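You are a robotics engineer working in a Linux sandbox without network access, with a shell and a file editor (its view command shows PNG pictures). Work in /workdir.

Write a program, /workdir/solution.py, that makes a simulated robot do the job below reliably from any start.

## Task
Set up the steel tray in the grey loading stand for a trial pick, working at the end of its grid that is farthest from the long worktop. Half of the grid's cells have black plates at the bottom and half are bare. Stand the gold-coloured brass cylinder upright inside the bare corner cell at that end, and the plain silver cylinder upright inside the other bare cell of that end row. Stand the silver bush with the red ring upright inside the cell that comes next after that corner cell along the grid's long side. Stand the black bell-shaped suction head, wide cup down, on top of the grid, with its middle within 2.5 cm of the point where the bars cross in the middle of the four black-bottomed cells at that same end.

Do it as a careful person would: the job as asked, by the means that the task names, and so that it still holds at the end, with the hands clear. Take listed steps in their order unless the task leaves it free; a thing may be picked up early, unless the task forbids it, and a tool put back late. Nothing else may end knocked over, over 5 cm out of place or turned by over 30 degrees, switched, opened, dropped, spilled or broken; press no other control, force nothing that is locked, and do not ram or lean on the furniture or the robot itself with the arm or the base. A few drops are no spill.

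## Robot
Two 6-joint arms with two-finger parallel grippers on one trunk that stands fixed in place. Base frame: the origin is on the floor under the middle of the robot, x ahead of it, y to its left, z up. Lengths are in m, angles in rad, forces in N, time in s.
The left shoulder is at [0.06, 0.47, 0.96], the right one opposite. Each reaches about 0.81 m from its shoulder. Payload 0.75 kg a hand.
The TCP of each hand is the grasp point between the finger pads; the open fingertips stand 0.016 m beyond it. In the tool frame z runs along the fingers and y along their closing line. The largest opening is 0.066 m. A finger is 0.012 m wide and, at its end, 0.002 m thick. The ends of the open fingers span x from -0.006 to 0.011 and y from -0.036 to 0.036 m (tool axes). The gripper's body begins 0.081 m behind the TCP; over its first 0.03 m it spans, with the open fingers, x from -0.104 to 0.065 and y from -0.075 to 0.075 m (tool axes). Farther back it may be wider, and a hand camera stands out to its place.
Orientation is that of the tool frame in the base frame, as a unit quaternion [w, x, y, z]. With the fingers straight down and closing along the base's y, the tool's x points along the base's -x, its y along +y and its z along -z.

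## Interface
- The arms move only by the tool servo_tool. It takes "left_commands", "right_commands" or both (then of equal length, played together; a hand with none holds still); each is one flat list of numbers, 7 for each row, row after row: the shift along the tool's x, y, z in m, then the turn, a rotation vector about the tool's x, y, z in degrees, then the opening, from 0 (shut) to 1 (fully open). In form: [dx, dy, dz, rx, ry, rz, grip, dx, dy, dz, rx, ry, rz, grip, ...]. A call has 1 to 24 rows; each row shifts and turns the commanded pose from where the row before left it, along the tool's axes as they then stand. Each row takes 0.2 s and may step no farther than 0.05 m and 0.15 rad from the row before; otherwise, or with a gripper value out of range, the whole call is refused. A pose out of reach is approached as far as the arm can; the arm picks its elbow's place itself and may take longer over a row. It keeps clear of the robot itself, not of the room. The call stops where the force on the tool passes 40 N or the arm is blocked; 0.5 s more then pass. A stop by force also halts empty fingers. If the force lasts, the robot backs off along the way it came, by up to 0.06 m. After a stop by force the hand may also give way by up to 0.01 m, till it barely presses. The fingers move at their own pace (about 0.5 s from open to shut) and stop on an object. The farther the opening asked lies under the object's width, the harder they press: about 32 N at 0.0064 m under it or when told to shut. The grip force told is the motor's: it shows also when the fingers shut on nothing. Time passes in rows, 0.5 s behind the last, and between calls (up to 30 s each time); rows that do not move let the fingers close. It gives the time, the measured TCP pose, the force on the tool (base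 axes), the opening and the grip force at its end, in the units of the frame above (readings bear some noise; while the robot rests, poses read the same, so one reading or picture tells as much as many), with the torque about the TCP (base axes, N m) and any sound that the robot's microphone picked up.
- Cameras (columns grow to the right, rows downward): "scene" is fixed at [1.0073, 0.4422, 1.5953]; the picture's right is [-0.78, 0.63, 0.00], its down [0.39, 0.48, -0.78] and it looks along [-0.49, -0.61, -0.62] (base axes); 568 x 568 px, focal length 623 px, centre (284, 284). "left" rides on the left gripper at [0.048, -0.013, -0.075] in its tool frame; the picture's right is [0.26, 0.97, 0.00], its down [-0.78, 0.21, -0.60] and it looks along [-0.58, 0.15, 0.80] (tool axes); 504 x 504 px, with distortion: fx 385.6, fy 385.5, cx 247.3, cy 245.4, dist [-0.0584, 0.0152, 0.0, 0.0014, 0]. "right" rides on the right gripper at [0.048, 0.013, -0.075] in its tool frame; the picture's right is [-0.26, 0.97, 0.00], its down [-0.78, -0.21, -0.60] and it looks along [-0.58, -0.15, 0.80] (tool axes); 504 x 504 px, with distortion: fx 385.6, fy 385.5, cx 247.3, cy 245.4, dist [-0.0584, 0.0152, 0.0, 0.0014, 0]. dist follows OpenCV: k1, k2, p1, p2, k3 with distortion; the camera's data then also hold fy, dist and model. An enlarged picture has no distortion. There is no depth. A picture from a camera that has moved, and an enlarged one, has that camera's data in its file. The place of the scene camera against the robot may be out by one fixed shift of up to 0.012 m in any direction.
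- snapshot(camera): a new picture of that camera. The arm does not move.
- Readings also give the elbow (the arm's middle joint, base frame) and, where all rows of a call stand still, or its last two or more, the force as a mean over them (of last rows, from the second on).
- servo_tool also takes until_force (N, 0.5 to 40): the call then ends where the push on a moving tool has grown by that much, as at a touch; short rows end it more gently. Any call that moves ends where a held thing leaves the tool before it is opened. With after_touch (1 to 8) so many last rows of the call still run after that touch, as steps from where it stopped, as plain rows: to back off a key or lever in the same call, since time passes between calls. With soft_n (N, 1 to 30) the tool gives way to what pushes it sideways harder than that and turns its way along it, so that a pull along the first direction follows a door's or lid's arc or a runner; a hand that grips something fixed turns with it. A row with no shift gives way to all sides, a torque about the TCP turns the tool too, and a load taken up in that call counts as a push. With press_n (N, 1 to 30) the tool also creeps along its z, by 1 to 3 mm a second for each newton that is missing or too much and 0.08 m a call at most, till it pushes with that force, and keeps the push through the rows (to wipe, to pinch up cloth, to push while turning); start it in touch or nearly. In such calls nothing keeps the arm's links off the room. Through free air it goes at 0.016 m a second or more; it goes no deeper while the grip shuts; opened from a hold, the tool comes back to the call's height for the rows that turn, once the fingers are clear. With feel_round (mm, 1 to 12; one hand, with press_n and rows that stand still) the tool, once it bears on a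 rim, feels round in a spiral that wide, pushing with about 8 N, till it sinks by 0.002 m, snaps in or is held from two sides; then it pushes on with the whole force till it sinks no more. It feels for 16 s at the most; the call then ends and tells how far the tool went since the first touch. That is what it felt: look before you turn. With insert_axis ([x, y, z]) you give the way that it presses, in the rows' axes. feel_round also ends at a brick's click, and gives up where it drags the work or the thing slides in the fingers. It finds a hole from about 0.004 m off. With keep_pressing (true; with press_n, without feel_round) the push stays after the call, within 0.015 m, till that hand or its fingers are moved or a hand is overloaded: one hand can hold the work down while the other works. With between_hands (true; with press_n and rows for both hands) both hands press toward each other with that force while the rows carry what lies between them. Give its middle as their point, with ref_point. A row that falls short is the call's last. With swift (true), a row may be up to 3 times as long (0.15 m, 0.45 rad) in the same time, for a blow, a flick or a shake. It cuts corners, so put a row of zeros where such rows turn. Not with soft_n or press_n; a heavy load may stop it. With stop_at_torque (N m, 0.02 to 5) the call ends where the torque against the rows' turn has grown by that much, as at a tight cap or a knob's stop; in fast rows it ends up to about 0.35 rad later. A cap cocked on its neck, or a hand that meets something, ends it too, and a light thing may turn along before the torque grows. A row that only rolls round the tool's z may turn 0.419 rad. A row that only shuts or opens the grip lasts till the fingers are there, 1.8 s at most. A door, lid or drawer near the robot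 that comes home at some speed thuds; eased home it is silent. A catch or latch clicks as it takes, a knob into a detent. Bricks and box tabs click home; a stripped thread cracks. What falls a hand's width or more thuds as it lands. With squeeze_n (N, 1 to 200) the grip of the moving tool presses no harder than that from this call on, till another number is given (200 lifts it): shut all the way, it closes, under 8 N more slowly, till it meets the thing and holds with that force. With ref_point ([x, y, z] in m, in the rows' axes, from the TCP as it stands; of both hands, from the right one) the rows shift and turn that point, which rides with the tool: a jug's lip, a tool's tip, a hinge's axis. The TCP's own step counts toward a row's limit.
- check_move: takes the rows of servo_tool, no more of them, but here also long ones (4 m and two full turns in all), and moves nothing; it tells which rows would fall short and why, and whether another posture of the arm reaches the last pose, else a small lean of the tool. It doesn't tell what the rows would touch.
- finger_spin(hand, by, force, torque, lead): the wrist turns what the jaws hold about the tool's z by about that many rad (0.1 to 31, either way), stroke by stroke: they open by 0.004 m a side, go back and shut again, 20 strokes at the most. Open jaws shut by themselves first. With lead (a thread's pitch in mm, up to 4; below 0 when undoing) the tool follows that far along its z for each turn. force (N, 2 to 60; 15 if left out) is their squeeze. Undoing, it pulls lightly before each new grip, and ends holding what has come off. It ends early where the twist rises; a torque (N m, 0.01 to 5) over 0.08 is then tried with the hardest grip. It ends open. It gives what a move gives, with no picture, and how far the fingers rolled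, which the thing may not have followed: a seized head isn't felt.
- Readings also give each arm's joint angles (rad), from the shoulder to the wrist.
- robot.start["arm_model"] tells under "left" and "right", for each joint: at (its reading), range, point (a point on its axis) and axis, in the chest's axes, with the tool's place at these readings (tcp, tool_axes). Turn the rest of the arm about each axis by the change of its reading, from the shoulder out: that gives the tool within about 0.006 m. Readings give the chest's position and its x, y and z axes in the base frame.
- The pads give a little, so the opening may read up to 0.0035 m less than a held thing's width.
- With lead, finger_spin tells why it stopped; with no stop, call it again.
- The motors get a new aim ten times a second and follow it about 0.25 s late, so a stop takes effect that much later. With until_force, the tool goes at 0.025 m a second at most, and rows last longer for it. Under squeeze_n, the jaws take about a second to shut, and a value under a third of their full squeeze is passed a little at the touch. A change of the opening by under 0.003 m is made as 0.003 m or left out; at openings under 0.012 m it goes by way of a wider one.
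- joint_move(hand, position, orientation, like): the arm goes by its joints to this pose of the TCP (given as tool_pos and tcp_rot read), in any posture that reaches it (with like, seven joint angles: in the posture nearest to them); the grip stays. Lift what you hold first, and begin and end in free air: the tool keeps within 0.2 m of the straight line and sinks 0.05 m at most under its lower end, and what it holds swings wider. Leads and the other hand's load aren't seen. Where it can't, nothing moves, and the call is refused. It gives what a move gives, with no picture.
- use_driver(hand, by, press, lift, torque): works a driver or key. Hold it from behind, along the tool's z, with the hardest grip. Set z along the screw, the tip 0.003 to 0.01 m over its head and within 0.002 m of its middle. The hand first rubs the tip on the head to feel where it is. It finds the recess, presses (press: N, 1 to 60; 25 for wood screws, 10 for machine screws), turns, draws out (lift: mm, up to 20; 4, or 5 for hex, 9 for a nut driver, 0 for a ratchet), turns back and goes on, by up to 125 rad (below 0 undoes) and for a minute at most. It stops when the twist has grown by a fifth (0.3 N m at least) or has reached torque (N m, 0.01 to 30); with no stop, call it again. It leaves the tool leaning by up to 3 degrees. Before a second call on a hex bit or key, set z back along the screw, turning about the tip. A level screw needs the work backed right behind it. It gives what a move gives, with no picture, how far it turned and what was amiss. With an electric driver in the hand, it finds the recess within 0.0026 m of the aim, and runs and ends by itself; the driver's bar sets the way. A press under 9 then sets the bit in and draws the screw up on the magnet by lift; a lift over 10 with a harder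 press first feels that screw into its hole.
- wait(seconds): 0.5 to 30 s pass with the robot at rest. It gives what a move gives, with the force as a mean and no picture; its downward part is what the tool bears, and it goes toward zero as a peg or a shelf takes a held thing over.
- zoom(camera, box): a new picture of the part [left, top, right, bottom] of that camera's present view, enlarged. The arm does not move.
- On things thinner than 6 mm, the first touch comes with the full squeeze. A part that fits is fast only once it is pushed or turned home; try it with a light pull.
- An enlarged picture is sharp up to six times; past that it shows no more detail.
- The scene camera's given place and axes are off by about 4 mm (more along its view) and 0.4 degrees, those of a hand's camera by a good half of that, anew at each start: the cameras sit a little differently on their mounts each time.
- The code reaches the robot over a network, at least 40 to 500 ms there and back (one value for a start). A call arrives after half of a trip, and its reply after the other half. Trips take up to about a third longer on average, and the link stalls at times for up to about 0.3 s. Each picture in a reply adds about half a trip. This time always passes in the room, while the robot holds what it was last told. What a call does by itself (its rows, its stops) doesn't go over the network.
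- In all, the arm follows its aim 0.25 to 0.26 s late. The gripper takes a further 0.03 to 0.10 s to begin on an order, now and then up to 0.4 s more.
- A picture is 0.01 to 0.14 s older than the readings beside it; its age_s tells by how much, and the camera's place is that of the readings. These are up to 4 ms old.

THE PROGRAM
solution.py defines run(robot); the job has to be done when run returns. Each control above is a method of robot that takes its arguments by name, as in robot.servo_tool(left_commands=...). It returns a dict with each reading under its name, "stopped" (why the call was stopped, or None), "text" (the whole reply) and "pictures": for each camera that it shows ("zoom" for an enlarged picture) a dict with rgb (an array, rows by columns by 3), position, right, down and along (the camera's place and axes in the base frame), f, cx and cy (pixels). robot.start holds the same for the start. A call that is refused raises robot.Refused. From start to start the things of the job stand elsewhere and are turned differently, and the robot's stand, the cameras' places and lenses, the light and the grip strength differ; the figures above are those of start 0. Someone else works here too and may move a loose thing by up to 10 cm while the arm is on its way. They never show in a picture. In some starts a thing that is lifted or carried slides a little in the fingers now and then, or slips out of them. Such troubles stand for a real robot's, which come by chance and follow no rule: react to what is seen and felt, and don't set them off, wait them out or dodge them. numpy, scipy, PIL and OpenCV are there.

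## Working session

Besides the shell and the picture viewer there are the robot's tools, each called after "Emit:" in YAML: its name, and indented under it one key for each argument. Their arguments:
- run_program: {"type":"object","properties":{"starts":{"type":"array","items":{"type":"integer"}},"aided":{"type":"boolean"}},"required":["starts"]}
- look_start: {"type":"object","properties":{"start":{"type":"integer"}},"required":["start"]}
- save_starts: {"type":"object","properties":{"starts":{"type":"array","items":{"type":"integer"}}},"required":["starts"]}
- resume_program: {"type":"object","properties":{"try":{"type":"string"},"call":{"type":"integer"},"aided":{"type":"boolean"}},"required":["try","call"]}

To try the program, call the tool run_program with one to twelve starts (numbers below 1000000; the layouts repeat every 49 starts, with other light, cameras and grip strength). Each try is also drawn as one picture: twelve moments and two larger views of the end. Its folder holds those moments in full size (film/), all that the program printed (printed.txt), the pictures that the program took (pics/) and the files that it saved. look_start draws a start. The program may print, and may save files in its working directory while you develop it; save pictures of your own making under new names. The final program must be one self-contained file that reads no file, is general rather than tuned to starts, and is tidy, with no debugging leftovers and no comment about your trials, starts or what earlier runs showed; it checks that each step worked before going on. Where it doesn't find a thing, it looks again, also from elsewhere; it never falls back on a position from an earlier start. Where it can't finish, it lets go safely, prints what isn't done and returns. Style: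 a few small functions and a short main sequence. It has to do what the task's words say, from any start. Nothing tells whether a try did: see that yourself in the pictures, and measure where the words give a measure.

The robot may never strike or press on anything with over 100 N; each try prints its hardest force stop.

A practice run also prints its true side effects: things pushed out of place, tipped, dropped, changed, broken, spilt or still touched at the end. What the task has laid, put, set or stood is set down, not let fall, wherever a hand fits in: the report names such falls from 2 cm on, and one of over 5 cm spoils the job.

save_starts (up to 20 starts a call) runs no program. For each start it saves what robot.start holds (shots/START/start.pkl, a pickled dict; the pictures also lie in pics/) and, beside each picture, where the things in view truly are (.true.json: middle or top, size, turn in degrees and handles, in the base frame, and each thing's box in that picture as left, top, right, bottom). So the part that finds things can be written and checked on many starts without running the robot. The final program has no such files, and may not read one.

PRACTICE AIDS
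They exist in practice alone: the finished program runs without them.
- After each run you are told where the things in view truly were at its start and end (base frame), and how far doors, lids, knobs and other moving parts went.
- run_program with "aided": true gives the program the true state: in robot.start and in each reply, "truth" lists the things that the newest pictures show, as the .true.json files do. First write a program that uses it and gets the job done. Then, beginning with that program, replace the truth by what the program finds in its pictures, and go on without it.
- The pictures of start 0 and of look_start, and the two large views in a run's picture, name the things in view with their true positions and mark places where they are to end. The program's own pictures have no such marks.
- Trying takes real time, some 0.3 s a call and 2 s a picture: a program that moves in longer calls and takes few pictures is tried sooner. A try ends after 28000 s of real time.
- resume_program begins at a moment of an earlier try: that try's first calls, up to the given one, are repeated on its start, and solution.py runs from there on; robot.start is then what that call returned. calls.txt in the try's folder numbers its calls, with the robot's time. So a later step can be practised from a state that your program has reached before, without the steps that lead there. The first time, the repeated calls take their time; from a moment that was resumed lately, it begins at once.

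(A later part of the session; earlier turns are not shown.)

```bash
cd /workdir && sed -n 800,1200p solution.py
```

```text
        return True
    return bool(scene.misses.pop(part, None)) and find_part(hand, scene, part)


def find_parts(hands, scene, parts):
    """Looks for these parts anew, and gives those that were seen."""
    scene.refresh()
    seen = [part for part in parts if find_part(hands[part.side], scene, part)]
    if seen == parts:
        scene.before = scene.whole
    return seen


def examine(hand, scene, part):
    """Measures a part that is not standing on the rim from close by, and which way round the brass cylinder lies."""
    middle = scene.poses[part](MIDDLE)
    from_afar, view = scene.zoom(middle, 0.07), close_view(hand, scene, part)
    scene.find(part, [lambda _: [recognise_fallen(view, part, middle)]])
    pose = scene.poses[part]
    if part is BRASS and abs(pose.axis[2]) < 0.8 and lip_at_foot(from_afar, pose) + lip_at_foot(view, pose) < 0:
        scene.poses[part] = flipped(pose)


def sight(hand, part, guess, doubt):
    """The part's pose as the hand's camera sees it."""
    pose, match = fit_part(hand.look(), part, guess, doubt)
    if match < MATCH:
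        raise Trouble("it is not where it was expected")
    return pose


# ---------------------------------------------------------------- planning a move

# A grip: the height on the part at which the pads lie, the fingers' opening before it, and the angles between the
# fingers and the part's downward direction that it allows. A plan takes a part from `start` to `target` in one grip.
Grip = namedtuple("Grip", "height width opening angles cost")
Plan = namedtuple("Plan", "cost grip angle start pick_axes target place_axes")


def grips(part):
    foot, top = 2 * part.profile[0][0], 2 * part.profile[-1][0]
    from_above, from_below = np.radians(np.arange(-94, 95, 2)), np.radians(np.arange(90, 271, 4))
    yield Grip(part.grip, top, min(top + 0.02, FULL_OPENING), from_above, 0.0)
    yield Grip(part.grip + 0.005, top, top + 0.009, from_above, 0.6)
    yield Grip(0.008, foot, foot + 0.01, from_below, 0.0)
    if part.profile == CYLINDER:
        yield Grip(0.054, top, top + 0.008, from_below, 0.8)


def easiest_postures(hand, terrain, grip, opening, middle, frame, tilts):
    """For each of the grip's angles, the cheapest way round to hold a part there: cost, tool's axes, part's axis."""
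    angles, headings = lattice(np.arange(len(tilts)), np.radians(np.arange(0, 360, 10))).T
    angles = angles.astype(int)
    R = frame @ tool_axes(headings, tilts[angles])
    axis = -(R * np.c_[np.sin(grip.angles), 0 * tilts, np.cos(grip.angles)][angles, None]).sum(-1)
    p = middle + (grip.height - MIDDLE[2]) * axis - R @ PAD
    cost = np.max([hand.effort(p + d, R) for d in (0, UP * 0.035, 0.06 * R @ BACK + UP * 0.02)], 0)
    free = cost < IMPOSSIBLE
    solid, closing = (points @ R[free].transpose(0, 2, 1) + p[free, None]
                      for points in (gripper_solid(opening), finger_solid(*np.linspace(grip.width, opening, 4))))
    swept = np.hstack([solid + d * R[free, None] @ BACK for d in (0, 0.012, 0.025, 0.05)])
    gap = terrain.gap(swept)
    cost[free] += 60 * np.maximum(0.003 - gap, 0) + IMPOSSIBLE * (gap < -0.003) + 25 * terrain.crowding(swept)
    cost[free] += 200 * np.clip(-terrain.gap(closing), 0, 0.015)
    cost += 3 * np.abs(axis @ hand.outward(middle))
    best = cost.reshape(len(tilts), -1).argmin(1) + np.arange(len(tilts)) * 36
    return cost[best], R[best], axis[best]


def best_plan(hand, terrain, part, pose, feet, lying, limit):
    """The cheapest way to take the part and to stand it, or lay it, on one of these places."""
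    plans = []
    for grip in grips(part):
        taking, pick_axes, _ = easiest_postures(hand, terrain, grip, grip.opening, pose(MIDDLE), pose.R, grip.angles)
        tilts = grip.angles - lying * np.sign(np.sin(grip.angles)) * np.pi / 2
        for foot in feet if taking.min() < IMPOSSIBLE else ():
            middle, opening = foot + (UP * part.profile[0][0] if lying else MIDDLE), loose(grip.width) - 0.003
            putting, place_axes, axis = easiest_postures(hand, terrain, grip, opening, middle, np.eye(3), tilts)
            total = taking + putting + IMPOSSIBLE * (putting > limit) + grip.cost + 2 * np.linalg.norm(middle - pose.p)
            k = total.argmin()
            target = posed(middle, axis[k])
            plans.append(Plan(total[k], grip, grip.angles[k], pose, pick_axes[k], target, place_axes[k]))
    return min(plans, key=lambda plan: plan.cost, default=None)


def plan_move(hand, owner, scene, part):
    """Plans to put the part in its place; failing that, to stand it or lay it on the rim within its owner's reach."""
    terrain, pose = scene.terrain(without=part), scene.poses[part]
    rim = scene.grid(np.vstack([lattice([-0.385], np.arange(-0.24, 0.25, 0.06), [RIM_Z - GRID_Z]),
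                                lattice(np.arange(-0.34, -0.1, 0.05), (-0.27, 0.27), [RIM_Z - GRID_Z])]))
    free = np.maximum(terrain.height(rim, 0.03), terrain.height(rim, 0.06)) < RIM_Z + 0.01
    rim = rim[free & (np.abs(owner.distance(rim) - 0.48) < 0.12)]
    for feet, lying, limit in (([scene.goal(part).p], False, 1.2), (rim, False, 6), (rim, True, 6))[hand is not owner:]:
        plan = best_plan(hand, terrain, part, pose, feet, lying, limit)
        if plan and plan.cost < IMPOSSIBLE:
            return plan
    raise Trouble("the fingers cannot get at it")


def plan_route(hand, scene, terrain, part, start, end):
    """Places some 5 cm apart, on a way that keeps off the stand's open corners and the other parts."""
    def sampled(corners):
        legs = [np.linspace(a, b, int(np.linalg.norm(b - a) / 0.005) + 2)[1:] for a, b in zip(corners, corners[1:])]
        return np.vstack([corners[0], *legs])

    def cost(points):
        x, y, _ = scene.grid.inverse()(points).T
        near_hole = np.clip(1 - (x + 0.285 - 0.55 * (np.abs(y) - 0.07)) / 0.08, 0, 1)
        near_hole *= (x > RIM_X - 0.025) & (np.abs(y) > 0.07) & (np.abs(y) < RIM_Y + 0.025)
        blocked = terrain.height(points, part.profile[0][0] + 0.012) > RIM_Z + 0.005
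        ground = terrain.height(points)
        hard_to_reach = 2 * (ground < DECK_Z) + (ground < RIM_Z) * np.clip(100 * (hand.distance(points) - 0.6), 0, 6)
        return (1 + 6 * near_hole + 15 * blocked + hard_to_reach).sum()

    gates = scene.grid(np.array([(x, np.copysign(y, hand.shoulder[1]), 0) for x, y in GATES]))
    vias = [via for n in range(3) for via in itertools.permutations(gates, n)]
    points = min((sampled(level(np.array([start, *via, end]))) for via in vias), key=cost)
    return points[np.linspace(0, len(points) - 1, max(len(points) // 11, 1) + 2).astype(int)]


# ---------------------------------------------------------------- the steps of a move

def pick(hand, part, plan):
    """Takes the part, and gives its pose in the tool's frame."""
    pose, R, hold = plan.start, plan.pick_axes, UP * plan.grip.height
    hand.move(pose(hold) + R @ (0.07 * BACK - PAD) + UP * 0.06, R, plan.grip.opening)
    hand.move(pose(hold) + R @ (0.045 * BACK - PAD), R, step=0.02)
    pose = sight(hand, part, pose, 0.01)
    R = align(plan.start.axis, pose.axis) @ R
    for _ in range(4):
        hand.shift(pose(hold) + R @ (0.022 * BACK - PAD) - hand.pose.p, R=R, step=0.015)
        before, pose = pose, sight(hand, part, pose, 0.004)
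        if np.linalg.norm(pose(hold) - before(hold)) < 0.006:
            break
    for allowed in (0.0015, 0.0015, 0.0015, 0.003, 0.003, 0.004, 0.004):
        miss = pose(hold) - hand.pose(PAD)
        if np.linalg.norm(miss) > allowed:
            hand.shift(miss, step=0.01)
    hand.grip(0)
    if abs(hand.width - plan.grip.width) > 0.006:
        raise Trouble("the fingers did not close on it")
    held = hand.pose.inverse() @ sight(hand, part, pose, 0.004)
    if np.linalg.norm(held(hold) - PAD) > 0.008:
        raise Trouble("the grip is askew")
    return held


def draw_out(hand, scene, part, held):
    """Rights a part that is down in a cell, and works it up through the cell's middle. The grid must stay down."""
    hand.find_grid(hand.look(), scene.grid, 0.01, [(hand.pose @ held)(part_solid(part, 0.005))])
    pose, top = hand.pose @ held, hand.reading.p[2] + 0.028
    local = scene.grid.inverse()(pose(MIDDLE))
    middle = scene.grid(np.r_[(local[:2] // PITCH + 0.5) * PITCH, local[2]])
    for attempt in range(6):
        held = line_up(hand, scene, part, held, posed(middle, UP * np.sign(pose.axis[2])))
        if hand.pose(held(MIDDLE))[2] > middle[2] + 0.0235:
            return
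        for angle in np.arange(12) * 2.0:
            wiggle = 0.001 * attempt * np.array([np.cos(angle), np.sin(angle), 0])
            rise = min(top - hand.reading.p[2], 0.005)
            hand.shift(level(middle + wiggle - hand.pose(held(MIDDLE))) + UP * rise, step=0.005)
    raise Trouble("it is caught under the bars")


def lift(hand, part, held):
    """Lifts the part off the ground, sees that it comes along, and gives its pose in the tool's frame."""
    hand.rise(hand.pose.p[2] + 0.018)
    now = hand.pose.inverse() @ sight(hand, part, hand.pose @ held, 0.008)
    if np.linalg.norm(now(MIDDLE) - held(MIDDLE)) > 0.007:
        raise Trouble("it slides in the fingers")
    return now


def carry(hand, scene, part, held, plan):
    """Brings the part over its target, low above the stand, and turns it on the way as it is to be set down."""
    terrain = scene.terrain(without=part)
    route = plan_route(hand, scene, terrain, part, hand.pose(held(MIDDLE)), plan.target(MIDDLE))
    tilt = np.clip(plan.angle, EASY_TILT, 2 * EASY_TILT)
    turns = [hand.pose.R, *[hand.posture(place + UP * (RIM_Z + 0.075), tilt, STRETCH - 0.03) for place in route[1:-1]],
             align(plan.place_axes @ held.axis, plan.target.axis) @ plan.place_axes]
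    stops = [Pose(place - level(R @ held(MIDDLE)), R) for place, R in zip(route, turns)]
    solid = np.vstack([held(part_solid(part, 0.005)), gripper_solid(hand.width)])

    def safe_height(a, b):
        spin = spin_between(a.R, b.R)
        swept = np.vstack([Pose(a.p + t * (b.p - a.p), a.R @ turn(t * spin))(solid) for t in np.linspace(0, 1, 12)])
        return 0.02 + 0.012 * max(np.linalg.norm(spin) - 0.3, 0) - terrain.gap(swept, 0.012)

    legs = [safe_height(a, b) for a, b in zip(stops, stops[1:])]
    hand.rise(legs[0])
    for stop, height in zip(stops[1:], np.maximum(legs, [*legs[1:], 0])):
        by = stop.p + UP * height - hand.pose.p
        # Friction holds the arm well below its aim while it rises or draws in, and lets go when it reaches outward.
        sag = hand.aim[2] - hand.pose.p[2]
        reaching = by @ hand.outward(stop.p) > 0.005 and by[2] < 0.01
        coming_sag = min(sag, 0.01) if reaching else max(sag, 0.036 * hand.distance(stop.p))
        hand.shift(by + UP * max(coming_sag - sag, -0.022), R=stop.R, step=0.016)


def line_up(hand, scene, part, held, target):
    """Measures how the part now sits in the fingers and where the hand is, and turns the part as its target asks."""
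    view = hand.look()
    pose, match = fit_part(view, part, hand.pose @ held, 0.01)
    if match < MATCH:
        raise Trouble("it is not seen in the fingers")
    held = hand.pose.inverse() @ pose
    hand.find_grid(view, scene.grid, 0.005, [pose(part_solid(part, 0.005))])
    axis = hand.pose.R @ held.axis
    if axis @ target.axis < np.cos(0.05):
        hand.shift(UP * 0.005, R=align(axis, target.axis) @ hand.command.R @ hand.twist)
    return held


def set_down(hand, scene, part, held, target):
    """Lowers the part onto its target till it rests there, and lets go."""
    start = hand.pose.p[2]
    for _ in range(3):
        held = line_up(hand, scene, part, held, target)
        drop = hand.pose(held(MIDDLE))[2] - target(MIDDLE)[2]
        for height in np.arange(0.005, drop - 0.003, 0.012)[::-1]:
            miss = target(MIDDLE) + UP * height - hand.pose(held(MIDDLE))
            if miss[2] < -0.03:
                break
            hand.shift(miss, step=0.008)
        else:
            hand.touch_down(10)
        if hand.pose(held(MIDDLE))[2] < target(MIDDLE)[2] + 0.022:
            return let_go(hand)
        hand.rise(start)
    raise Trouble("something is in its way")


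def let_go(hand):
    hand.grip(loose(hand.width))
    hand.rise(hand.pose.p[2] + 0.035)
    if hand.squeezing:
        raise Trouble("it clings to the fingers")


def deliver(hand, scene, part, held, plan):
    """Carries the part to its target and sets it down; after a hitch it starts anew, if the part is still held."""
    for tries_left in (2, 1, 0):
        try:
            carry(hand, scene, part, held, plan)
            return set_down(hand, scene, part, held, plan.target)
        except Trouble:
            if not tries_left or hand.opening > 0 or abs(hand.width - plan.grip.width) > 0.004:
                raise


def move_part(hands, scene, part):
    """Takes the part one move nearer to its place; tells whether it has been set down there."""
    owner, pose = hands[part.side], scene.poses[part]
    hand = min(hands.values(), key=lambda h: min(h.distance(pose.p), 1) * (h is not owner or h.distance(pose.p) > 0.72))
    survey(hand, scene)
    if pose.axis[2] < 0.99 or pose.p[2] < RIM_Z - 0.005:
        examine(hand, scene, part)
    scene.misses[part].append(pose)
    plan = plan_move(hand, owner, scene, part)
    held = pick(hand, part, plan)
    scene.misses[part].clear()
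    scene.refresh()
    for other in [other for other in scene.poses if other is not part and not scene.in_place(other)]:
        scene.find(other, [scene.where_it_was, scene.on_the_rim])
    if plan.start(MIDDLE)[2] < GRID_Z + 0.001:
        draw_out(hand, scene, part, held)
    deliver(hand, scene, part, lift(hand, part, held), plan)
    scene.poses[part] = plan.target
    hand.park()
    return scene.in_place(part)


def back_off(hand):
    """Sets down whatever the hand still holds, and parks it."""
    for _ in range(3):
        try:
            if hand.opening == 0 or hand.squeezing:
                hand.grip(0)
                if hand.width > 0.015:
                    hand.move(level(hand.aim) + UP * hand.pose.p[2], step=0.008)
                    hand.touch_down(35)
                hand.grip(loose(hand.width) if hand.width > 0.015 else FULL_OPENING)
            return hand.park()
        except (Trouble, hand.robot.Refused):
            continue


def work(hands, scene):
    """Checks all parts and moves the first that is not in its place, over and over. Gives those that are done."""
    done, tries, wanted = set(), Counter(), list(PARTS)
    for _ in range(len(PARTS) * TRIES):
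        try:
            seen = find_parts(hands, scene, wanted)
            done = {part for part in done.intersection(seen) if scene.in_place(part)}
            part = next((part for part in wanted if part not in done), None)
            if not part:
                break
            tries[part] += 1 if part in seen else TRIES // 3
            if tries[part] >= TRIES:
                wanted.remove(part)
            elif part in seen and move_part(hands, scene, part):
                done.add(part)
        except (Trouble, scene.robot.Refused):
            for hand in hands.values():
                back_off(hand)
    return done


def run(robot):
    hands = {side: Hand(robot, side) for side in ("left", "right")}
    for hand in hands.values():
        back_off(hand)
    try:
        done = work(hands, Scene(robot))
    except Trouble as trouble:
        print("Stopped:", trouble)
        done = set()
    for part in PARTS:
        if part not in done:
            print("Not done: the", part.name, "is not in its place")
```

Emit:
run_program:
  starts: [181,182,183,184,185,186,187,188,189,190,191,192]
  aided: false

```text
start 181: the program ran to its end; ended at 314 s after 203 calls; force stops 0; side effects: none; picture: runs/045_start181/film.png
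truly, at the start (base frame, m): red-ringed short bush middle [0.458, -0.239, 0.889], turned 7.0 degrees; second outer open grid cell top [0.599, -0.098, 0.795], turned 90.0 degrees; aluminium blank middle [0.702, -0.299, 0.89], turned 166.0 degrees; first inner open grid cell top [0.532, -0.033, 0.795], turned 90.0 degrees; brass blank middle [0.335, -0.24, 0.89], turned -160.0 degrees; first outer open grid cell top [0.532, -0.098, 0.795], turned 90.0 degrees; suction head middle [0.482, 0.27, 0.89], turned 95.0 degrees; steel cell grid middle [0.698, -0.002, 0.817], turned 90.0 degrees; vent button middle [0.482, 0.27, 0.922], slid to -0.0 (shut 0.0, open 0.003); black nest plate middle [0.599, 0.063, 0.8], turned 90.0 degrees
truly, at the end (base frame, m): red-ringed short bush middle [0.603, -0.097, 0.824], turned 5.0 degrees; second outer open grid cell top [0.599, -0.098, 0.795], turned 90.0 degrees; aluminium blank middle [0.533, -0.031, 0.825], turned -174.0 degrees; first inner open grid cell top [0.532, -0.033, 0.795], turned 90.0 degrees; brass blank middle [0.533, -0.095, 0.825], turned -149.0 degrees; first outer open grid cell top [0.532, -0.098, 0.795], turned 90.0 degrees; suction head middle [0.571, 0.061, 0.87], turned 85.0 degrees; steel cell grid middle [0.698, -0.002, 0.817], turned 90.0 degrees
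truly, parts that move: vent button slides from 0 (shut) to 3 (open) mm: -0 at the start, -0 to -0 on the way, -0 at the end; sliding carrier plate slides from 0 (shut) to 240 (open) mm: 0 at the start, 0 to 0 on the way, 0 at the end

start 182: the program ran to its end; ended at 306 s after 198 calls; force stops 0; side effects: none; picture: runs/045_start182/film.png
truly, at the start (base frame, m): red-ringed short bush middle [0.343, -0.174, 0.889], turned 48.0 degrees; second outer open grid cell top [0.599, -0.048, 0.795], turned 90.0 degrees; aluminium blank middle [0.662, -0.231, 0.89], turned 67.0 degrees; first inner open grid cell top [0.532, 0.017, 0.795], turned 90.0 degrees; brass blank middle [0.29, -0.112, 0.89], turned 144.0 degrees; first outer open grid cell top [0.532, -0.048, 0.795], turned 90.0 degrees; suction head middle [0.4, 0.303, 0.89], turned 94.0 degrees; steel cell grid middle [0.698, 0.048, 0.817], turned 90.0 degrees; vent button middle [0.4, 0.303, 0.922], slid to -0.0 (shut 0.0, open 0.003); black nest plate middle [0.599, 0.113, 0.8], turned 90.0 degrees
truly, at the end (base frame, m): red-ringed short bush middle [0.602, -0.046, 0.824], turned 28.0 degrees; second outer open grid cell top [0.599, -0.048, 0.795], turned 90.0 degrees; aluminium blank middle [0.534, 0.018, 0.825], turned 87.0 degrees; first inner open grid cell top [0.532, 0.017, 0.795], turned 90.0 degrees; brass blank middle [0.533, -0.047, 0.825], turned 123.0 degrees; suction head middle [0.569, 0.11, 0.87], turned 82.0 degrees; steel cell grid middle [0.698, 0.049, 0.817], turned 90.0 degrees
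truly, parts that move: vent button slides from 0 (shut) to 3 (open) mm: -0 at the start, -0 to -0 on the way, -0 at the end; sliding carrier plate slides from 0 (shut) to 240 (open) mm: 0 at the start, 0 to 0 on the way, 0 at the end; gauge carriage slides from 0 (shut) to 85 (open) mm: 0 at the start, 0 to 0 on the way, 0 at the end

start 183: the program ran to its end; ended at 319 s after 207 calls; force stops 0; side effects: none; picture: runs/045_start183/film.png
truly, at the start (base frame, m): red-ringed short bush middle [0.537, -0.281, 0.889], turned -150.0 degrees; second outer open grid cell top [0.649, -0.098, 0.795], turned 90.0 degrees; aluminium blank middle [0.654, -0.258, 0.89], turned -95.0 degrees; brass blank middle [0.351, -0.282, 0.89], turned -173.0 degrees; suction head middle [0.472, 0.256, 0.89], turned -70.0 degrees; steel cell grid middle [0.748, -0.002, 0.817], turned 90.0 degrees; vent button middle [0.472, 0.256, 0.922], slid to -0.0 (shut 0.0, open 0.003)
truly, at the end (base frame, m): red-ringed short bush middle [0.65, -0.095, 0.824], turned -150.0 degrees; aluminium blank middle [0.585, -0.03, 0.825], turned -66.0 degrees; brass blank middle [0.586, -0.096, 0.825], turned -165.0 degrees; suction head middle [0.617, 0.064, 0.87], turned -69.0 degrees; steel cell grid middle [0.748, -0.002, 0.817], turned 90.0 degrees
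truly, parts that move: vent button slides from 0 (shut) to 3 (open) mm: -0 at the start, -0 to -0 on the way, -0 at the end; sliding carrier plate slides from 0 (shut) to 240 (open) mm: 0 at the start, 0 to 0 on the way, 0 at the end

start 184: the program ran to its end; ended at 301 s after 184 calls; force stops 0; side effects: none; picture: runs/045_start184/film.png
truly, at the start (base frame, m): red-ringed short bush middle [0.347, -0.309, 0.889], turned 86.0 degrees; aluminium blank middle [0.569, -0.339, 0.89], turned 125.0 degrees; brass blank middle [0.328, -0.232, 0.89], turned -144.0 degrees; first outer open grid cell top [0.532, -0.148, 0.795], turned 90.0 degrees; suction head middle [0.553, 0.207, 0.89], turned -68.0 degrees; steel cell grid middle [0.698, -0.052, 0.817], turned 90.0 degrees; vent button middle [0.553, 0.207, 0.922], slid to -0.0 (shut 0.0, open 0.003); black nest plate middle [0.599, 0.013, 0.8], turned 90.0 degrees
truly, at the end (base frame, m): red-ringed short bush middle [0.603, -0.15, 0.824], turned 87.0 degrees; aluminium blank middle [0.535, -0.084, 0.825], turned 156.0 degrees; brass blank middle [0.536, -0.148, 0.825], turned -154.0 degrees; suction head middle [0.569, 0.012, 0.87], turned -79.0 degrees; steel cell grid middle [0.697, -0.052, 0.817], turned 90.0 degrees
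truly, parts that move: vent button slides from 0 (shut) to 3 (open) mm: -0 at the start, -0 to -0 on the way, -0 at the end; sliding carrier plate slides from 0 (shut) to 240 (open) mm: 0 at the start, 0 to 0 on the way, 0 at the end

start 185: the program ran to its end; ended at 826 s after 407 calls; force stops 3, the hardest at 40 N; side effects: suction head tipped; grid was pushed out of place; suction head was let fall 4 cm into its place; picture: runs/045_start185/film.png
truly, at the start (base frame, m): red-ringed short bush middle [0.608, -0.242, 0.889], turned -169.0 degrees; second outer open grid cell top [0.599, -0.098, 0.795], turned 90.0 degrees; aluminium blank middle [0.67, -0.3, 0.89], turned -66.0 degrees; first inner open grid cell top [0.532, -0.033, 0.795], turned 90.0 degrees; brass blank middle [0.325, -0.171, 0.89], turned -75.0 degrees; first outer open grid cell top [0.532, -0.098, 0.795], turned 90.0 degrees; suction head middle [0.495, 0.263, 0.89], turned 28.0 degrees; steel cell grid middle [0.698, -0.002, 0.817], turned 90.0 degrees; vent button middle [0.495, 0.263, 0.922], slid to -0.0 (shut 0.0, open 0.003); black nest plate middle [0.599, 0.063, 0.8], turned 90.0 degrees
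truly, at the end (base frame, m): red-ringed short bush middle [0.601, -0.098, 0.824], turned -159.0 degrees; aluminium blank middle [0.533, -0.033, 0.825], turned -36.0 degrees; first inner open grid cell top [0.531, -0.036, 0.795], turned 91.0 degrees; brass blank middle [0.534, -0.099, 0.825], turned -85.0 degrees; first outer open grid cell top [0.531, -0.101, 0.795], turned 91.0 degrees; suction head middle [0.403, 0.087, 0.864], turned -132.0 degrees; steel cell grid middle [0.583, -0.008, 0.849], turned 92.0 degrees
truly, parts that move: vent button slides from 0 (shut) to 3 (open) mm: -0 at the start, -0 to -0 on the way, -0 at the end; sliding carrier plate slides from 0 (shut) to 240 (open) mm: 0 at the start, 0 to 0.1 on the way, 0 at the end
Not done: the suction head is not in its place

start 186: the program ran to its end; ended at 326 s after 219 calls; force stops 0; side effects: none; picture: runs/045_start186/film.png
truly, at the start (base frame, m): red-ringed short bush middle [0.446, -0.268, 0.889], turned -99.0 degrees; second outer open grid cell top [0.599, -0.098, 0.795], turned 90.0 degrees; aluminium blank middle [0.526, -0.295, 0.89], turned -123.0 degrees; brass blank middle [0.355, -0.294, 0.89], turned -69.0 degrees; suction head middle [0.495, 0.285, 0.89], turned 160.0 degrees; steel cell grid middle [0.698, -0.002, 0.817], turned 90.0 degrees; vent button middle [0.495, 0.285, 0.922], slid to -0.0 (shut 0.0, open 0.003); black nest plate middle [0.599, 0.063, 0.8], turned 90.0 degrees
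truly, at the end (base frame, m): red-ringed short bush middle [0.603, -0.097, 0.824], turned -101.0 degrees; second outer open grid cell top [0.599, -0.098, 0.795], turned 90.0 degrees; aluminium blank middle [0.535, -0.032, 0.825], turned -104.0 degrees; brass blank middle [0.532, -0.097, 0.825], turned -59.0 degrees; suction head middle [0.57, 0.061, 0.87], turned 130.0 degrees; steel cell grid middle [0.698, -0.002, 0.817], turned 90.0 degrees
truly, parts that move: vent button slides from 0 (shut) to 3 (open) mm: -0 at the start, -0 to -0 on the way, -0 at the end; sliding carrier plate slides from 0 (shut) to 240 (open) mm: 0 at the start, 0 to 0 on the way, 0 at the end

start 187: the program ran to its end; ended at 249 s after 180 calls; force stops 0; side effects: none; picture: runs/045_start187/film.png
truly, at the start (base frame, m): red-ringed short bush middle [0.393, -0.313, 0.889], turned -89.0 degrees; second outer open grid cell top [0.599, -0.148, 0.795], turned 90.0 degrees; aluminium blank middle [0.613, -0.349, 0.89], turned -11.0 degrees; first inner open grid cell top [0.532, -0.083, 0.795], turned 90.0 degrees; brass blank middle [0.301, -0.329, 0.89], turned 107.0 degrees; first outer open grid cell top [0.532, -0.148, 0.795], turned 90.0 degrees; suction head middle [0.557, 0.224, 0.89], turned 172.0 degrees; steel cell grid middle [0.698, -0.052, 0.817], turned 90.0 degrees; vent button middle [0.557, 0.224, 0.922], slid to -0.0 (shut 0.0, open 0.003); black nest plate middle [0.599, 0.013, 0.8], turned 90.0 degrees
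truly, at the end (base frame, m): red-ringed short bush middle [0.603, -0.147, 0.824], turned -89.0 degrees; second outer open grid cell top [0.599, -0.148, 0.795], turned 90.0 degrees; aluminium blank middle [0.536, -0.083, 0.825], turned 18.0 degrees; first inner open grid cell top [0.532, -0.083, 0.795], turned 90.0 degrees; brass blank middle [0.538, -0.149, 0.825], turned 107.0 degrees; first outer open grid cell top [0.532, -0.148, 0.795], turned 90.0 degrees; suction head middle [0.569, 0.012, 0.87], turned 161.0 degrees; steel cell grid middle [0.698, -0.052, 0.817], turned 90.0 degrees
truly, parts that move: vent button slides from 0 (shut) to 3 (open) mm: -0 at the start, -0 to -0 on the way, -0 at the end; sliding carrier plate slides from 0 (shut) to 240 (open) mm: 0 at the start, 0 to 0 on the way, 0 at the end

start 188: the program ran to its end; ended at 271 s after 192 calls; force stops 0; side effects: none; picture: runs/045_start188/film.png
truly, at the start (base frame, m): red-ringed short bush middle [0.551, -0.296, 0.889], turned 4.0 degrees; second outer open grid cell top [0.599, -0.098, 0.795], turned 90.0 degrees; aluminium blank middle [0.691, -0.297, 0.89], turned -148.0 degrees; first inner open grid cell top [0.532, -0.033, 0.795], turned 90.0 degrees; brass blank middle [0.359, -0.284, 0.89], turned 75.0 degrees; first outer open grid cell top [0.532, -0.098, 0.795], turned 90.0 degrees; suction head middle [0.437, 0.252, 0.89], turned 47.0 degrees; steel cell grid middle [0.698, -0.002, 0.817], turned 90.0 degrees; vent button middle [0.437, 0.252, 0.922], slid to -0.0 (shut 0.0, open 0.003); black nest plate middle [0.599, 0.063, 0.8], turned 90.0 degrees
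truly, at the end (base frame, m): red-ringed short bush middle [0.601, -0.096, 0.824], turned 14.0 degrees; second outer open grid cell top [0.599, -0.098, 0.795], turned 90.0 degrees; aluminium blank middle [0.532, -0.032, 0.825], turned -118.0 degrees; brass blank middle [0.532, -0.095, 0.825], turned 84.0 degrees; first outer open grid cell top [0.532, -0.098, 0.795], turned 90.0 degrees; suction head middle [0.568, 0.064, 0.87], turned 39.0 degrees; steel cell grid middle [0.698, -0.002, 0.817], turned 90.0 degrees
truly, parts that move: vent button slides from 0 (shut) to 3 (open) mm: -0 at the start, -0 to -0 on the way, -0 at the end; sliding carrier plate slides from 0 (shut) to 240 (open) mm: 0 at the start, 0 to 0 on the way, 0 at the end; gauge carriage slides from 0 (shut) to 85 (open) mm: 0 at the start, 0 to 0 on the way, 0 at the end; gauge plunger slides from 0 (shut) to 25 (open) mm: -0 at the start, -0 to -0 on the way, -0 at the end

start 189: the program ran to its end; ended at 284 s after 189 calls; force stops 0; side effects: none; picture: runs/045_start189/film.png
truly, at the start (base frame, m): red-ringed short bush middle [0.486, -0.328, 0.889], turned 105.0 degrees; second outer open grid cell top [0.599, -0.148, 0.795], turned 90.0 degrees; aluminium blank middle [0.601, -0.306, 0.89], turned -123.0 degrees; brass blank middle [0.334, -0.267, 0.89], turned 17.0 degrees; suction head middle [0.568, 0.222, 0.89], turned 40.0 degrees; steel cell grid middle [0.698, -0.052, 0.817], turned 90.0 degrees; vent button middle [0.568, 0.222, 0.922], slid to -0.0 (shut 0.0, open 0.003); black nest plate middle [0.599, 0.013, 0.8], turned 90.0 degrees
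truly, at the end (base frame, m): red-ringed short bush middle [0.595, -0.147, 0.824], turned 115.0 degrees; aluminium blank middle [0.53, -0.083, 0.825], turned -102.0 degrees; brass blank middle [0.533, -0.146, 0.825], turned 7.0 degrees; suction head middle [0.569, 0.014, 0.87], turned 30.0 degrees; steel cell grid middle [0.698, -0.052, 0.817], turned 90.0 degrees
truly, parts that move: vent button slides from 0 (shut) to 3 (open) mm: -0 at the start, -0 to -0 on the way, -0 at the end; sliding carrier plate slides from 0 (shut) to 240 (open) mm: 0 at the start, 0 to 0 on the way, 0 at the end

start 190: the program ran to its end; ended at 568 s after 312 calls; force stops 0; side effects: none; picture: runs/045_start190/film.png
truly, at the start (base frame, m): red-ringed short bush middle [0.446, -0.26, 0.889], turned 71.0 degrees; second outer open grid cell top [0.599, -0.098, 0.795], turned 90.0 degrees; aluminium blank middle [0.616, -0.249, 0.89], turned 147.0 degrees; first inner open grid cell top [0.532, -0.033, 0.795], turned 90.0 degrees; brass blank middle [0.296, -0.22, 0.89], turned -94.0 degrees; first outer open grid cell top [0.532, -0.098, 0.795], turned 90.0 degrees; suction head middle [0.521, 0.263, 0.89], turned 103.0 degrees; steel cell grid middle [0.698, -0.001, 0.817], turned 90.0 degrees; vent button middle [0.521, 0.263, 0.922], slid to -0.0 (shut 0.0, open 0.003); black nest plate middle [0.599, 0.064, 0.8], turned 90.0 degrees
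truly, at the end (base frame, m): red-ringed short bush middle [0.601, -0.096, 0.824], turned 73.0 degrees; second outer open grid cell top [0.599, -0.098, 0.795], turned 90.0 degrees; aluminium blank middle [0.536, -0.032, 0.825], turned 167.0 degrees; brass blank middle [0.533, -0.098, 0.825], turned -106.0 degrees; first outer open grid cell top [0.532, -0.098, 0.795], turned 90.0 degrees; suction head middle [0.567, 0.064, 0.87], turned 115.0 degrees; steel cell grid middle [0.698, -0.001, 0.817], turned 90.0 degrees
truly, parts that move: vent button slides from 0 (shut) to 3 (open) mm: -0 at the start, -0 to -0 on the way, -0 at the end; sliding carrier plate slides from 0 (shut) to 240 (open) mm: 0 at the start, 0 to 0 on the way, 0 at the end

start 191: the program ran to its end; ended at 257 s after 193 calls; force stops 0; side effects: none; picture: runs/045_start191/film.png
truly, at the start (base frame, m): red-ringed short bush middle [0.504, -0.296, 0.889], turned -81.0 degrees; second outer open grid cell top [0.599, -0.098, 0.795], turned 90.0 degrees; aluminium blank middle [0.675, -0.291, 0.89], turned -33.0 degrees; first inner open grid cell top [0.532, -0.033, 0.795], turned 90.0 degrees; brass blank middle [0.393, -0.284, 0.89], turned -134.0 degrees; first outer open grid cell top [0.532, -0.098, 0.795], turned 90.0 degrees; suction head middle [0.563, 0.244, 0.89], turned -5.0 degrees; steel cell grid middle [0.698, -0.001, 0.817], turned 90.0 degrees; vent button middle [0.563, 0.244, 0.922], slid to -0.0 (shut 0.0, open 0.003); black nest plate middle [0.599, 0.064, 0.8], turned 90.0 degrees
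truly, at the end (base frame, m): red-ringed short bush middle [0.601, -0.095, 0.824], turned -61.0 degrees; second outer open grid cell top [0.599, -0.098, 0.795], turned 90.0 degrees; aluminium blank middle [0.534, -0.032, 0.825], turned -13.0 degrees; first inner open grid cell top [0.532, -0.033, 0.795], turned 90.0 degrees; brass blank middle [0.532, -0.095, 0.825], turned -127.0 degrees; first outer open grid cell top [0.532, -0.098, 0.795], turned 90.0 degrees; suction head middle [0.568, 0.062, 0.87], turned -26.0 degrees; steel cell grid middle [0.698, -0.001, 0.817], turned 90.0 degrees
truly, parts that move: vent button slides from 0 (shut) to 3 (open) mm: -0 at the start, -0 to -0 on the way, -0 at the end; sliding carrier plate slides from 0 (shut) to 240 (open) mm: 0 at the start, 0 to 0 on the way, 0 at the end; gauge carriage slides from 0 (shut) to 85 (open) mm: 0 at the start, 0 to 0 on the way, 0 at the end

start 192: the program ran to its end; ended at 286 s after 189 calls; force stops 0; side effects: none; picture: runs/045_start192/film.png
truly, at the start (base frame, m): red-ringed short bush middle [0.491, -0.272, 0.889], turned 6.0 degrees; second outer open grid cell top [0.599, -0.098, 0.795], turned 90.0 degrees; aluminium blank middle [0.704, -0.266, 0.89], turned -168.0 degrees; first inner open grid cell top [0.532, -0.033, 0.795], turned 90.0 degrees; brass blank middle [0.318, -0.225, 0.89], turned -147.0 degrees; first outer open grid cell top [0.532, -0.098, 0.795], turned 90.0 degrees; suction head middle [0.55, 0.27, 0.89], turned -141.0 degrees; steel cell grid middle [0.698, -0.002, 0.817], turned 90.0 degrees; vent button middle [0.55, 0.27, 0.922], slid to -0.0 (shut 0.0, open 0.003); black nest plate middle [0.599, 0.063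, 0.8], turned 90.0 degrees
truly, at the end (base frame, m): red-ringed short bush middle [0.605, -0.099, 0.824], turned 16.0 degrees; second outer open grid cell top [0.599, -0.098, 0.795], turned 90.0 degrees; aluminium blank middle [0.532, -0.028, 0.825], turned -137.0 degrees; brass blank middle [0.53, -0.098, 0.825], turned -147.0 degrees; first outer open grid cell top [0.532, -0.098, 0.795], turned 90.0 degrees; suction head middle [0.568, 0.061, 0.87], turned -161.0 degrees; steel cell grid middle [0.698, -0.003, 0.817], turned 90.0 degrees
truly, parts that move: vent button slides from 0 (shut) to 3 (open) mm: -0 at the start, -0 to -0 on the way, -0 at the end; sliding carrier plate slides from 0 (shut) to 240 (open) mm: 0 at the start, 0 to 0 on the way, 0 at the end
```

View /workdir/runs/045_start185/film.png

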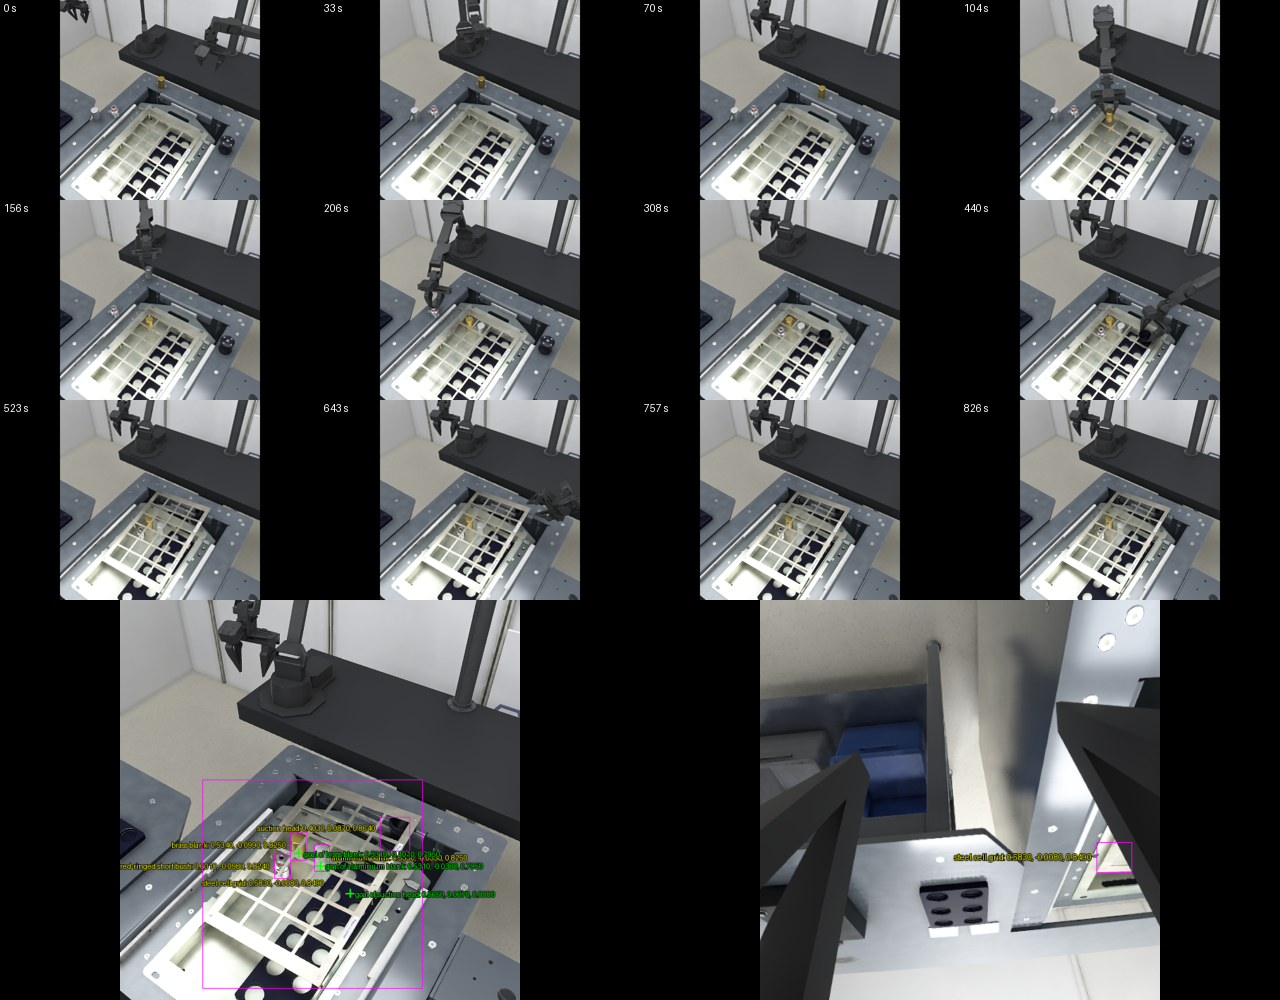

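```bash
cd /workdir; for d in runs/045_*; do echo "$(basename $d) [$(cat $d/printed.txt)] $(ls $d/pics | grep png | sed 's/.png//; s/^[0-9]*_//' | cut -c1 | tr -d '\n')"; done; ls runs/045_start185 runs/045_start185/pics | tr '\n' ' ' | sed 's/[0-9]*_[a-z]*.json //g'; cut -c1-160 runs/045_start185/calls.txt | sed -n 150,420p | awk '{print substr($0,1,70)}' | grep -v servo_tool | head -120
```

```text
045_start181 [] lrsszsszzzzzzrrszzzzzrrrszzzrrszzzzrrrszzrrszzzzrrrszrrszzzzllllsllszzzz
045_start182 [] lrsszsszzzzzrrrrszzzrrszzzzrrrszzrrszzzzrrrszrrszzzzllllsllszzrzz
045_start183 [] lrsszsszzzzrrrrszzzrrszzzzrrszzzzzzrrrszzzzzzrrszzzzrrrszrrszzzzllllsllszzzz
045_start184 [] lrsszsszzzzrrrrszzzrrszzzzrrrszzrrszzzzrrrszrrszzzzllllsllszzrzz
045_start185 [Not done: the suction head is not in its place] lrsszsszzzzzrrrrszzzrszzzzzrrrszzzrrszzzzrrrszzrrszzzzrrrszrrszzzzllllslszzzzzzzzzzzzzzzlllszzzzzllllsllllszzrzzzzzzzzzzzzzzzzllszzrzzzzzzzllllzzzzzzllllszzrzzzzzzzllllszzrz
045_start186 [] lrsszsszzzzzzzrrrrszzzrrszzzzrrrszzrrszzzzrrrszrrszzzzllllslszzzzlllsllszzzz
045_start187 [] lrsszsszzzzzzrrrrszzzrrszzzzrrrszzrrszzzzrrrszrrszzzzllllsllszzzz
045_start188 [] lrsszsszzzzrrrrszzzrrszzzzrrrszzrrszzzzrrrszrrszzzzllllsllszzzz
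045_start189 [] lrsszsszzzzzrrrrszzzrrszzzzrrrszzrrszzzzrrrszrrszzzzllllsllszzzz
045_start190 [] lrsszsszzzzrrrszzzzzrrrszzzrrszzzzrrrszzrrszzzzrrrszrszzzzzrrrszrrszzzzllllslszzzzzzzzzzzzzzzzzllllsllszzzzlllsllszzzz
045_start191 [] lrsszsszzzzzzrrrrszzzrrszzzzrrrszzrrszzzzrrrszrrszzzzllllsllszzzz
045_start192 [] lrsszsszzzzrrrrszzzrrszzzzrrrszzrrszzzzrrrszrrszzzzllllsllszzrzz
runs/045_start185: calls.txt film film.png pics printed.txt solution.py  runs/045_start185/pics: 000_left.png 000_right.png 000_scene.png 003_scene.png 004_zoom.png 005_scene.png 006_scene.png 007_zoom.png 008_zoom.png 009_zoom.png 010_zoom.png 012_zoom.png 016_right.png 020_right.png 022_right.png 026_right.png 027_scene.png 028_zoom.png 029_zoom.png 030_zoom.png 035_right.png 049_scene.png 050_zoom.png 051_zoom.png 052_zoom.png 053_zoom.png 055_zoom.png 059_right.png 061_right.png 066_right.png 067_scene.png 068_zoom.png 069_zoom.png 070_zoom.png 073_right.png 080_right.png 099_scene.png 100_zoom.png 101_zoom.png 102_zoom.png 103_zoom.png 107_right.png 109_right.png 115_right.png 116_scene.png 117_zoom.png 118_zoom.png 121_right.png 141_right.png 158_scene.png 159_zoom.png 160_zoom.png 161_zoom.png 162_zoom.png 166_right.png 168_right.png 173_right.png 174_scene.png 175_zoom.png 178_right.png 185_right.png 201_scene.png 202_zoom.png 203_zoom.png 204_zoom.png 205_zoom.png 208_left.png 212_left.png 214_left.png 217_left.png 218_scene.png 221_left.png 234_scene.png 235_zoom.png 236_zoom.png 237_zoom.png 238_zoom.png 239_zoom.png 240_zoom.png 241_zoom.png 242_zoom.png 243_zoom.png 244_zoom.png 246_zoom.png 247_zoom.png 249_zoom.png 250_zoom.png 252_zoom.png 255_left.png 259_left.png 261_left.png 265_scene.png 266_zoom.png 267_zoom.png 268_zoom.png 269_zoom.png 270_zoom.png 273_left.png 277_left.png 279_left.png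 282_left.png 283_scene.png 284_left.png 285_left.png 298_left.png 303_left.png 325_scene.png 326_zoom.png 327_zoom.png 330_right.png 333_zoom.png 334_zoom.png 335_zoom.png 336_zoom.png 337_zoom.png 338_zoom.png 339_zoom.png 340_zoom.png 342_zoom.png 343_zoom.png 344_zoom.png 346_zoom.png 347_zoom.png 348_zoom.png 350_zoom.png 351_zoom.png 354_left.png 358_left.png 363_scene.png 364_zoom.png 365_zoom.png 368_right.png 371_zoom.png 372_zoom.png 373_zoom.png 374_zoom.png 375_zoom.png 376_zoom.png 377_zoom.png 381_left.png 384_left.png 387_left.png 390_left.png 392_zoom.png 393_zoom.png 394_zoom.png 395_zoom.png 396_zoom.png 397_zoom.png 401_left.png 404_left.png 407_left.png 410_left.png 412_scene.png 413_zoom.png 414_zoom.png 417_right.png 420_zoom.png 421_zoom.png 422_zoom.png 423_zoom.png 424_zoom.png 425_zoom.png 426_zoom.png 429_left.png 433_left.png 436_left.png 439_left.png 441_scene.png 442_zoom.png 443_zoom.png 446_right.png 449_zoom.png 150 206.4 s snapshot
151 206.8 s zoom
154 210.2 s snapshot
160 217.8 s snapshot
175 237.7 s snapshot
176 238.2 s zoom
177 239.3 s zoom
178 240.7 s zoom
179 241.9 s zoom
182 247.3 s snapshot
185 256.5 s snapshot
187 259.0 s snapshot
190 263.2 s snapshot
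191 264.5 s snapshot
194 267.0 s snapshot
206 282.7 s snapshot
207 283.1 s zoom
208 284.3 s zoom
209 285.5 s zoom
210 286.4 s zoom
211 289.0 s zoom
212 290.2 s zoom
213 291.6 s zoom
214 293.0 s zoom
215 294.5 s zoom
216 308.1 s zoom
217 320.9 s zoom
218 334.2 s zoom
219 348.2 s zoom
220 361.6 s zoom
221 375.9 s zoom
224 380.1 s snapshot
227 399.7 s snapshot
229 401.8 s snapshot
233 408.2 s snapshot
234 408.6 s zoom
235 409.6 s zoom
236 410.6 s zoom
237 411.6 s zoom
238 412.9 s zoom
241 417.1 s snapshot
244 432.8 s snapshot
246 435.1 s snapshot
249 439.1 s snapshot
250 440.1 s snapshot
251 440.5 s snapshot
252 444.7 s snapshot
265 459.5 s snapshot
269 464.7 s snapshot
290 489.4 s snapshot
291 489.8 s zoom
292 491.1 s zoom
295 496.4 s snapshot
298 501.8 s zoom
299 503.1 s zoom
300 505.3 s zoom
301 506.5 s zoom
302 507.7 s zoom
303 509.2 s zoom
304 510.2 s zoom
305 523.4 s zoom
306 533.5 s zoom
307 543.9 s zoom
308 553.1 s zoom
309 562.8 s zoom
310 576.4 s zoom
311 592.4 s zoom
312 607.3 s zoom
313 618.9 s zoom
316 622.8 s snapshot
319 643.7 s snapshot
324 653.6 s snapshot
325 654.0 s zoom
326 655.3 s zoom
329 660.4 s snapshot
332 665.6 s zoom
333 666.7 s zoom
334 669.2 s zoom
335 670.5 s zoom
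336 671.6 s zoom
337 672.8 s zoom
338 674.1 s zoom
341 691.1 s snapshot
344 695.9 s snapshot
347 701.0 s snapshot
350 706.5 s snapshot
352 711.3 s zoom
353 713.8 s zoom
354 715.0 s zoom
355 716.1 s zoom
356 717.4 s zoom
357 718.7 s zoom
360 736.1 s snapshot
363 741.6 s snapshot
366 746.7 s snapshot
369 751.7 s snapshot
371 756.6 s snapshot
372 757.0 s zoom
373 758.0 s zoom
376 763.3 s snapshot
379 768.7 s zoom
380 769.8 s zoom
381 772.1 s zoom
382 773.5 s zoom
383 774.5 s zoom
384 775.7 s zoom
385 776.9 s zoom
388 794.2 s snapshot
391 799.6 s snapshot
394 805.0 s snapshot
397 809.7 s snapshot
399 813.9 s snapshot
400 814.3 s zoom
401 815.3 s zoom
404 820.7 s snapshot
407 825.6 s zoom
```

```bash
cd /workdir && cat dev/mont.py; python dev/mont.py 045_start185 214_left 217_left 221_left 244_zoom 255_left 259_left 261_left 269_zoom 273_left 279_left 282_left 284_left 285_left 298_left 303_left 325_scene; sed -n 186,292p runs/045_start185/calls.txt | cut -c1-150
```

```text
import sys
from PIL import Image, ImageDraw
run=sys.argv[1]; names=sys.argv[2:]
S=380; n=len(names); cols=4; rows=(n+cols-1)//cols
o=Image.new('RGB',(S*cols,S*rows))
for i,nm in enumerate(names):
    m=Image.open(f'/workdir/runs/{run}/pics/{nm}.png').convert('RGB').resize((S,S))
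    ImageDraw.Draw(m).text((4,4),nm,fill=(255,0,255))
    o.paste(m,(S*(i%cols),S*(i//cols)))
o.save('/workdir/view/a.png')
186 258.9 s servo_tool
187 259.0 s snapshot
188 261.6 s servo_tool
189 263.1 s servo_tool
190 263.2 s snapshot
191 264.5 s snapshot
192 266.1 s servo_tool
193 266.9 s servo_tool
194 267.0 s snapshot
195 269.1 s servo_tool
196 270.3 s servo_tool
197 271.6 s servo_tool
198 272.8 s servo_tool
199 274.6 s servo_tool
200 275.4 s servo_tool
201 276.6 s servo_tool
202 278.2 s servo_tool
203 279.0 s servo_tool
204 281.8 s servo_tool
205 282.6 s servo_tool
206 282.7 s snapshot
207 283.1 s zoom
208 284.3 s zoom
209 285.5 s zoom
210 286.4 s zoom
211 289.0 s zoom
212 290.2 s zoom
213 291.6 s zoom
214 293.0 s zoom
215 294.5 s zoom
216 308.1 s zoom
217 320.9 s zoom
218 334.2 s zoom
219 348.2 s zoom
220 361.6 s zoom
221 375.9 s zoom
222 379.2 s servo_tool
223 380.0 s servo_tool
224 380.1 s snapshot
225 398.0 s servo_tool
226 399.6 s servo_tool
227 399.7 s snapshot
228 401.7 s servo_tool
229 401.8 s snapshot
230 404.5 s servo_tool
231 407.3 s servo_tool
232 408.1 s servo_tool
233 408.2 s snapshot
234 408.6 s zoom
235 409.6 s zoom
236 410.6 s zoom
237 411.6 s zoom
238 412.9 s zoom
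239 416.2 s servo_tool
240 417.0 s servo_tool
241 417.1 s snapshot
242 431.1 s servo_tool
243 432.7 s servo_tool
244 432.8 s snapshot
245 435.0 s servo_tool
246 435.1 s snapshot
247 437.5 s servo_tool
248 439.0 s servo_tool
249 439.1 s snapshot
250 440.1 s snapshot
251 440.5 s snapshot
252 444.7 s snapshot
253 448.4 s servo_tool
254 449.4 s servo_tool
255 450.4 s servo_tool
256 451.4 s servo_tool
257 452.4 s servo_tool
258 453.4 s servo_tool
259 454.4 s servo_tool
260 455.4 s servo_tool
261 456.4 s servo_tool
262 457.4 s servo_tool
263 458.4 s servo_tool
264 459.4 s servo_tool
265 459.5 s snapshot
266 462.8 s servo_tool
267 463.8 s servo_tool
268 464.6 s servo_tool
269 464.7 s snapshot
270 466.7 s servo_tool
271 467.7 s servo_tool
272 468.5 s servo_tool
273 469.9 s servo_tool
274 471.3 s servo_tool
275 472.7 s servo_tool
276 473.8 s servo_tool
277 475.4 s servo_tool
278 476.5 s servo_tool
279 477.9 s servo_tool
280 478.9 s servo_tool
281 479.7 s servo_tool
282 480.5 s servo_tool
283 481.3 s servo_tool
284 482.1 s servo_tool
285 482.9 s servo_tool
286 484.3 s servo_tool
287 485.9 s servo_tool
288 488.5 s servo_tool
289 489.3 s servo_tool
290 489.4 s snapshot
291 489.8 s zoom
292 491.1 s zoom
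```

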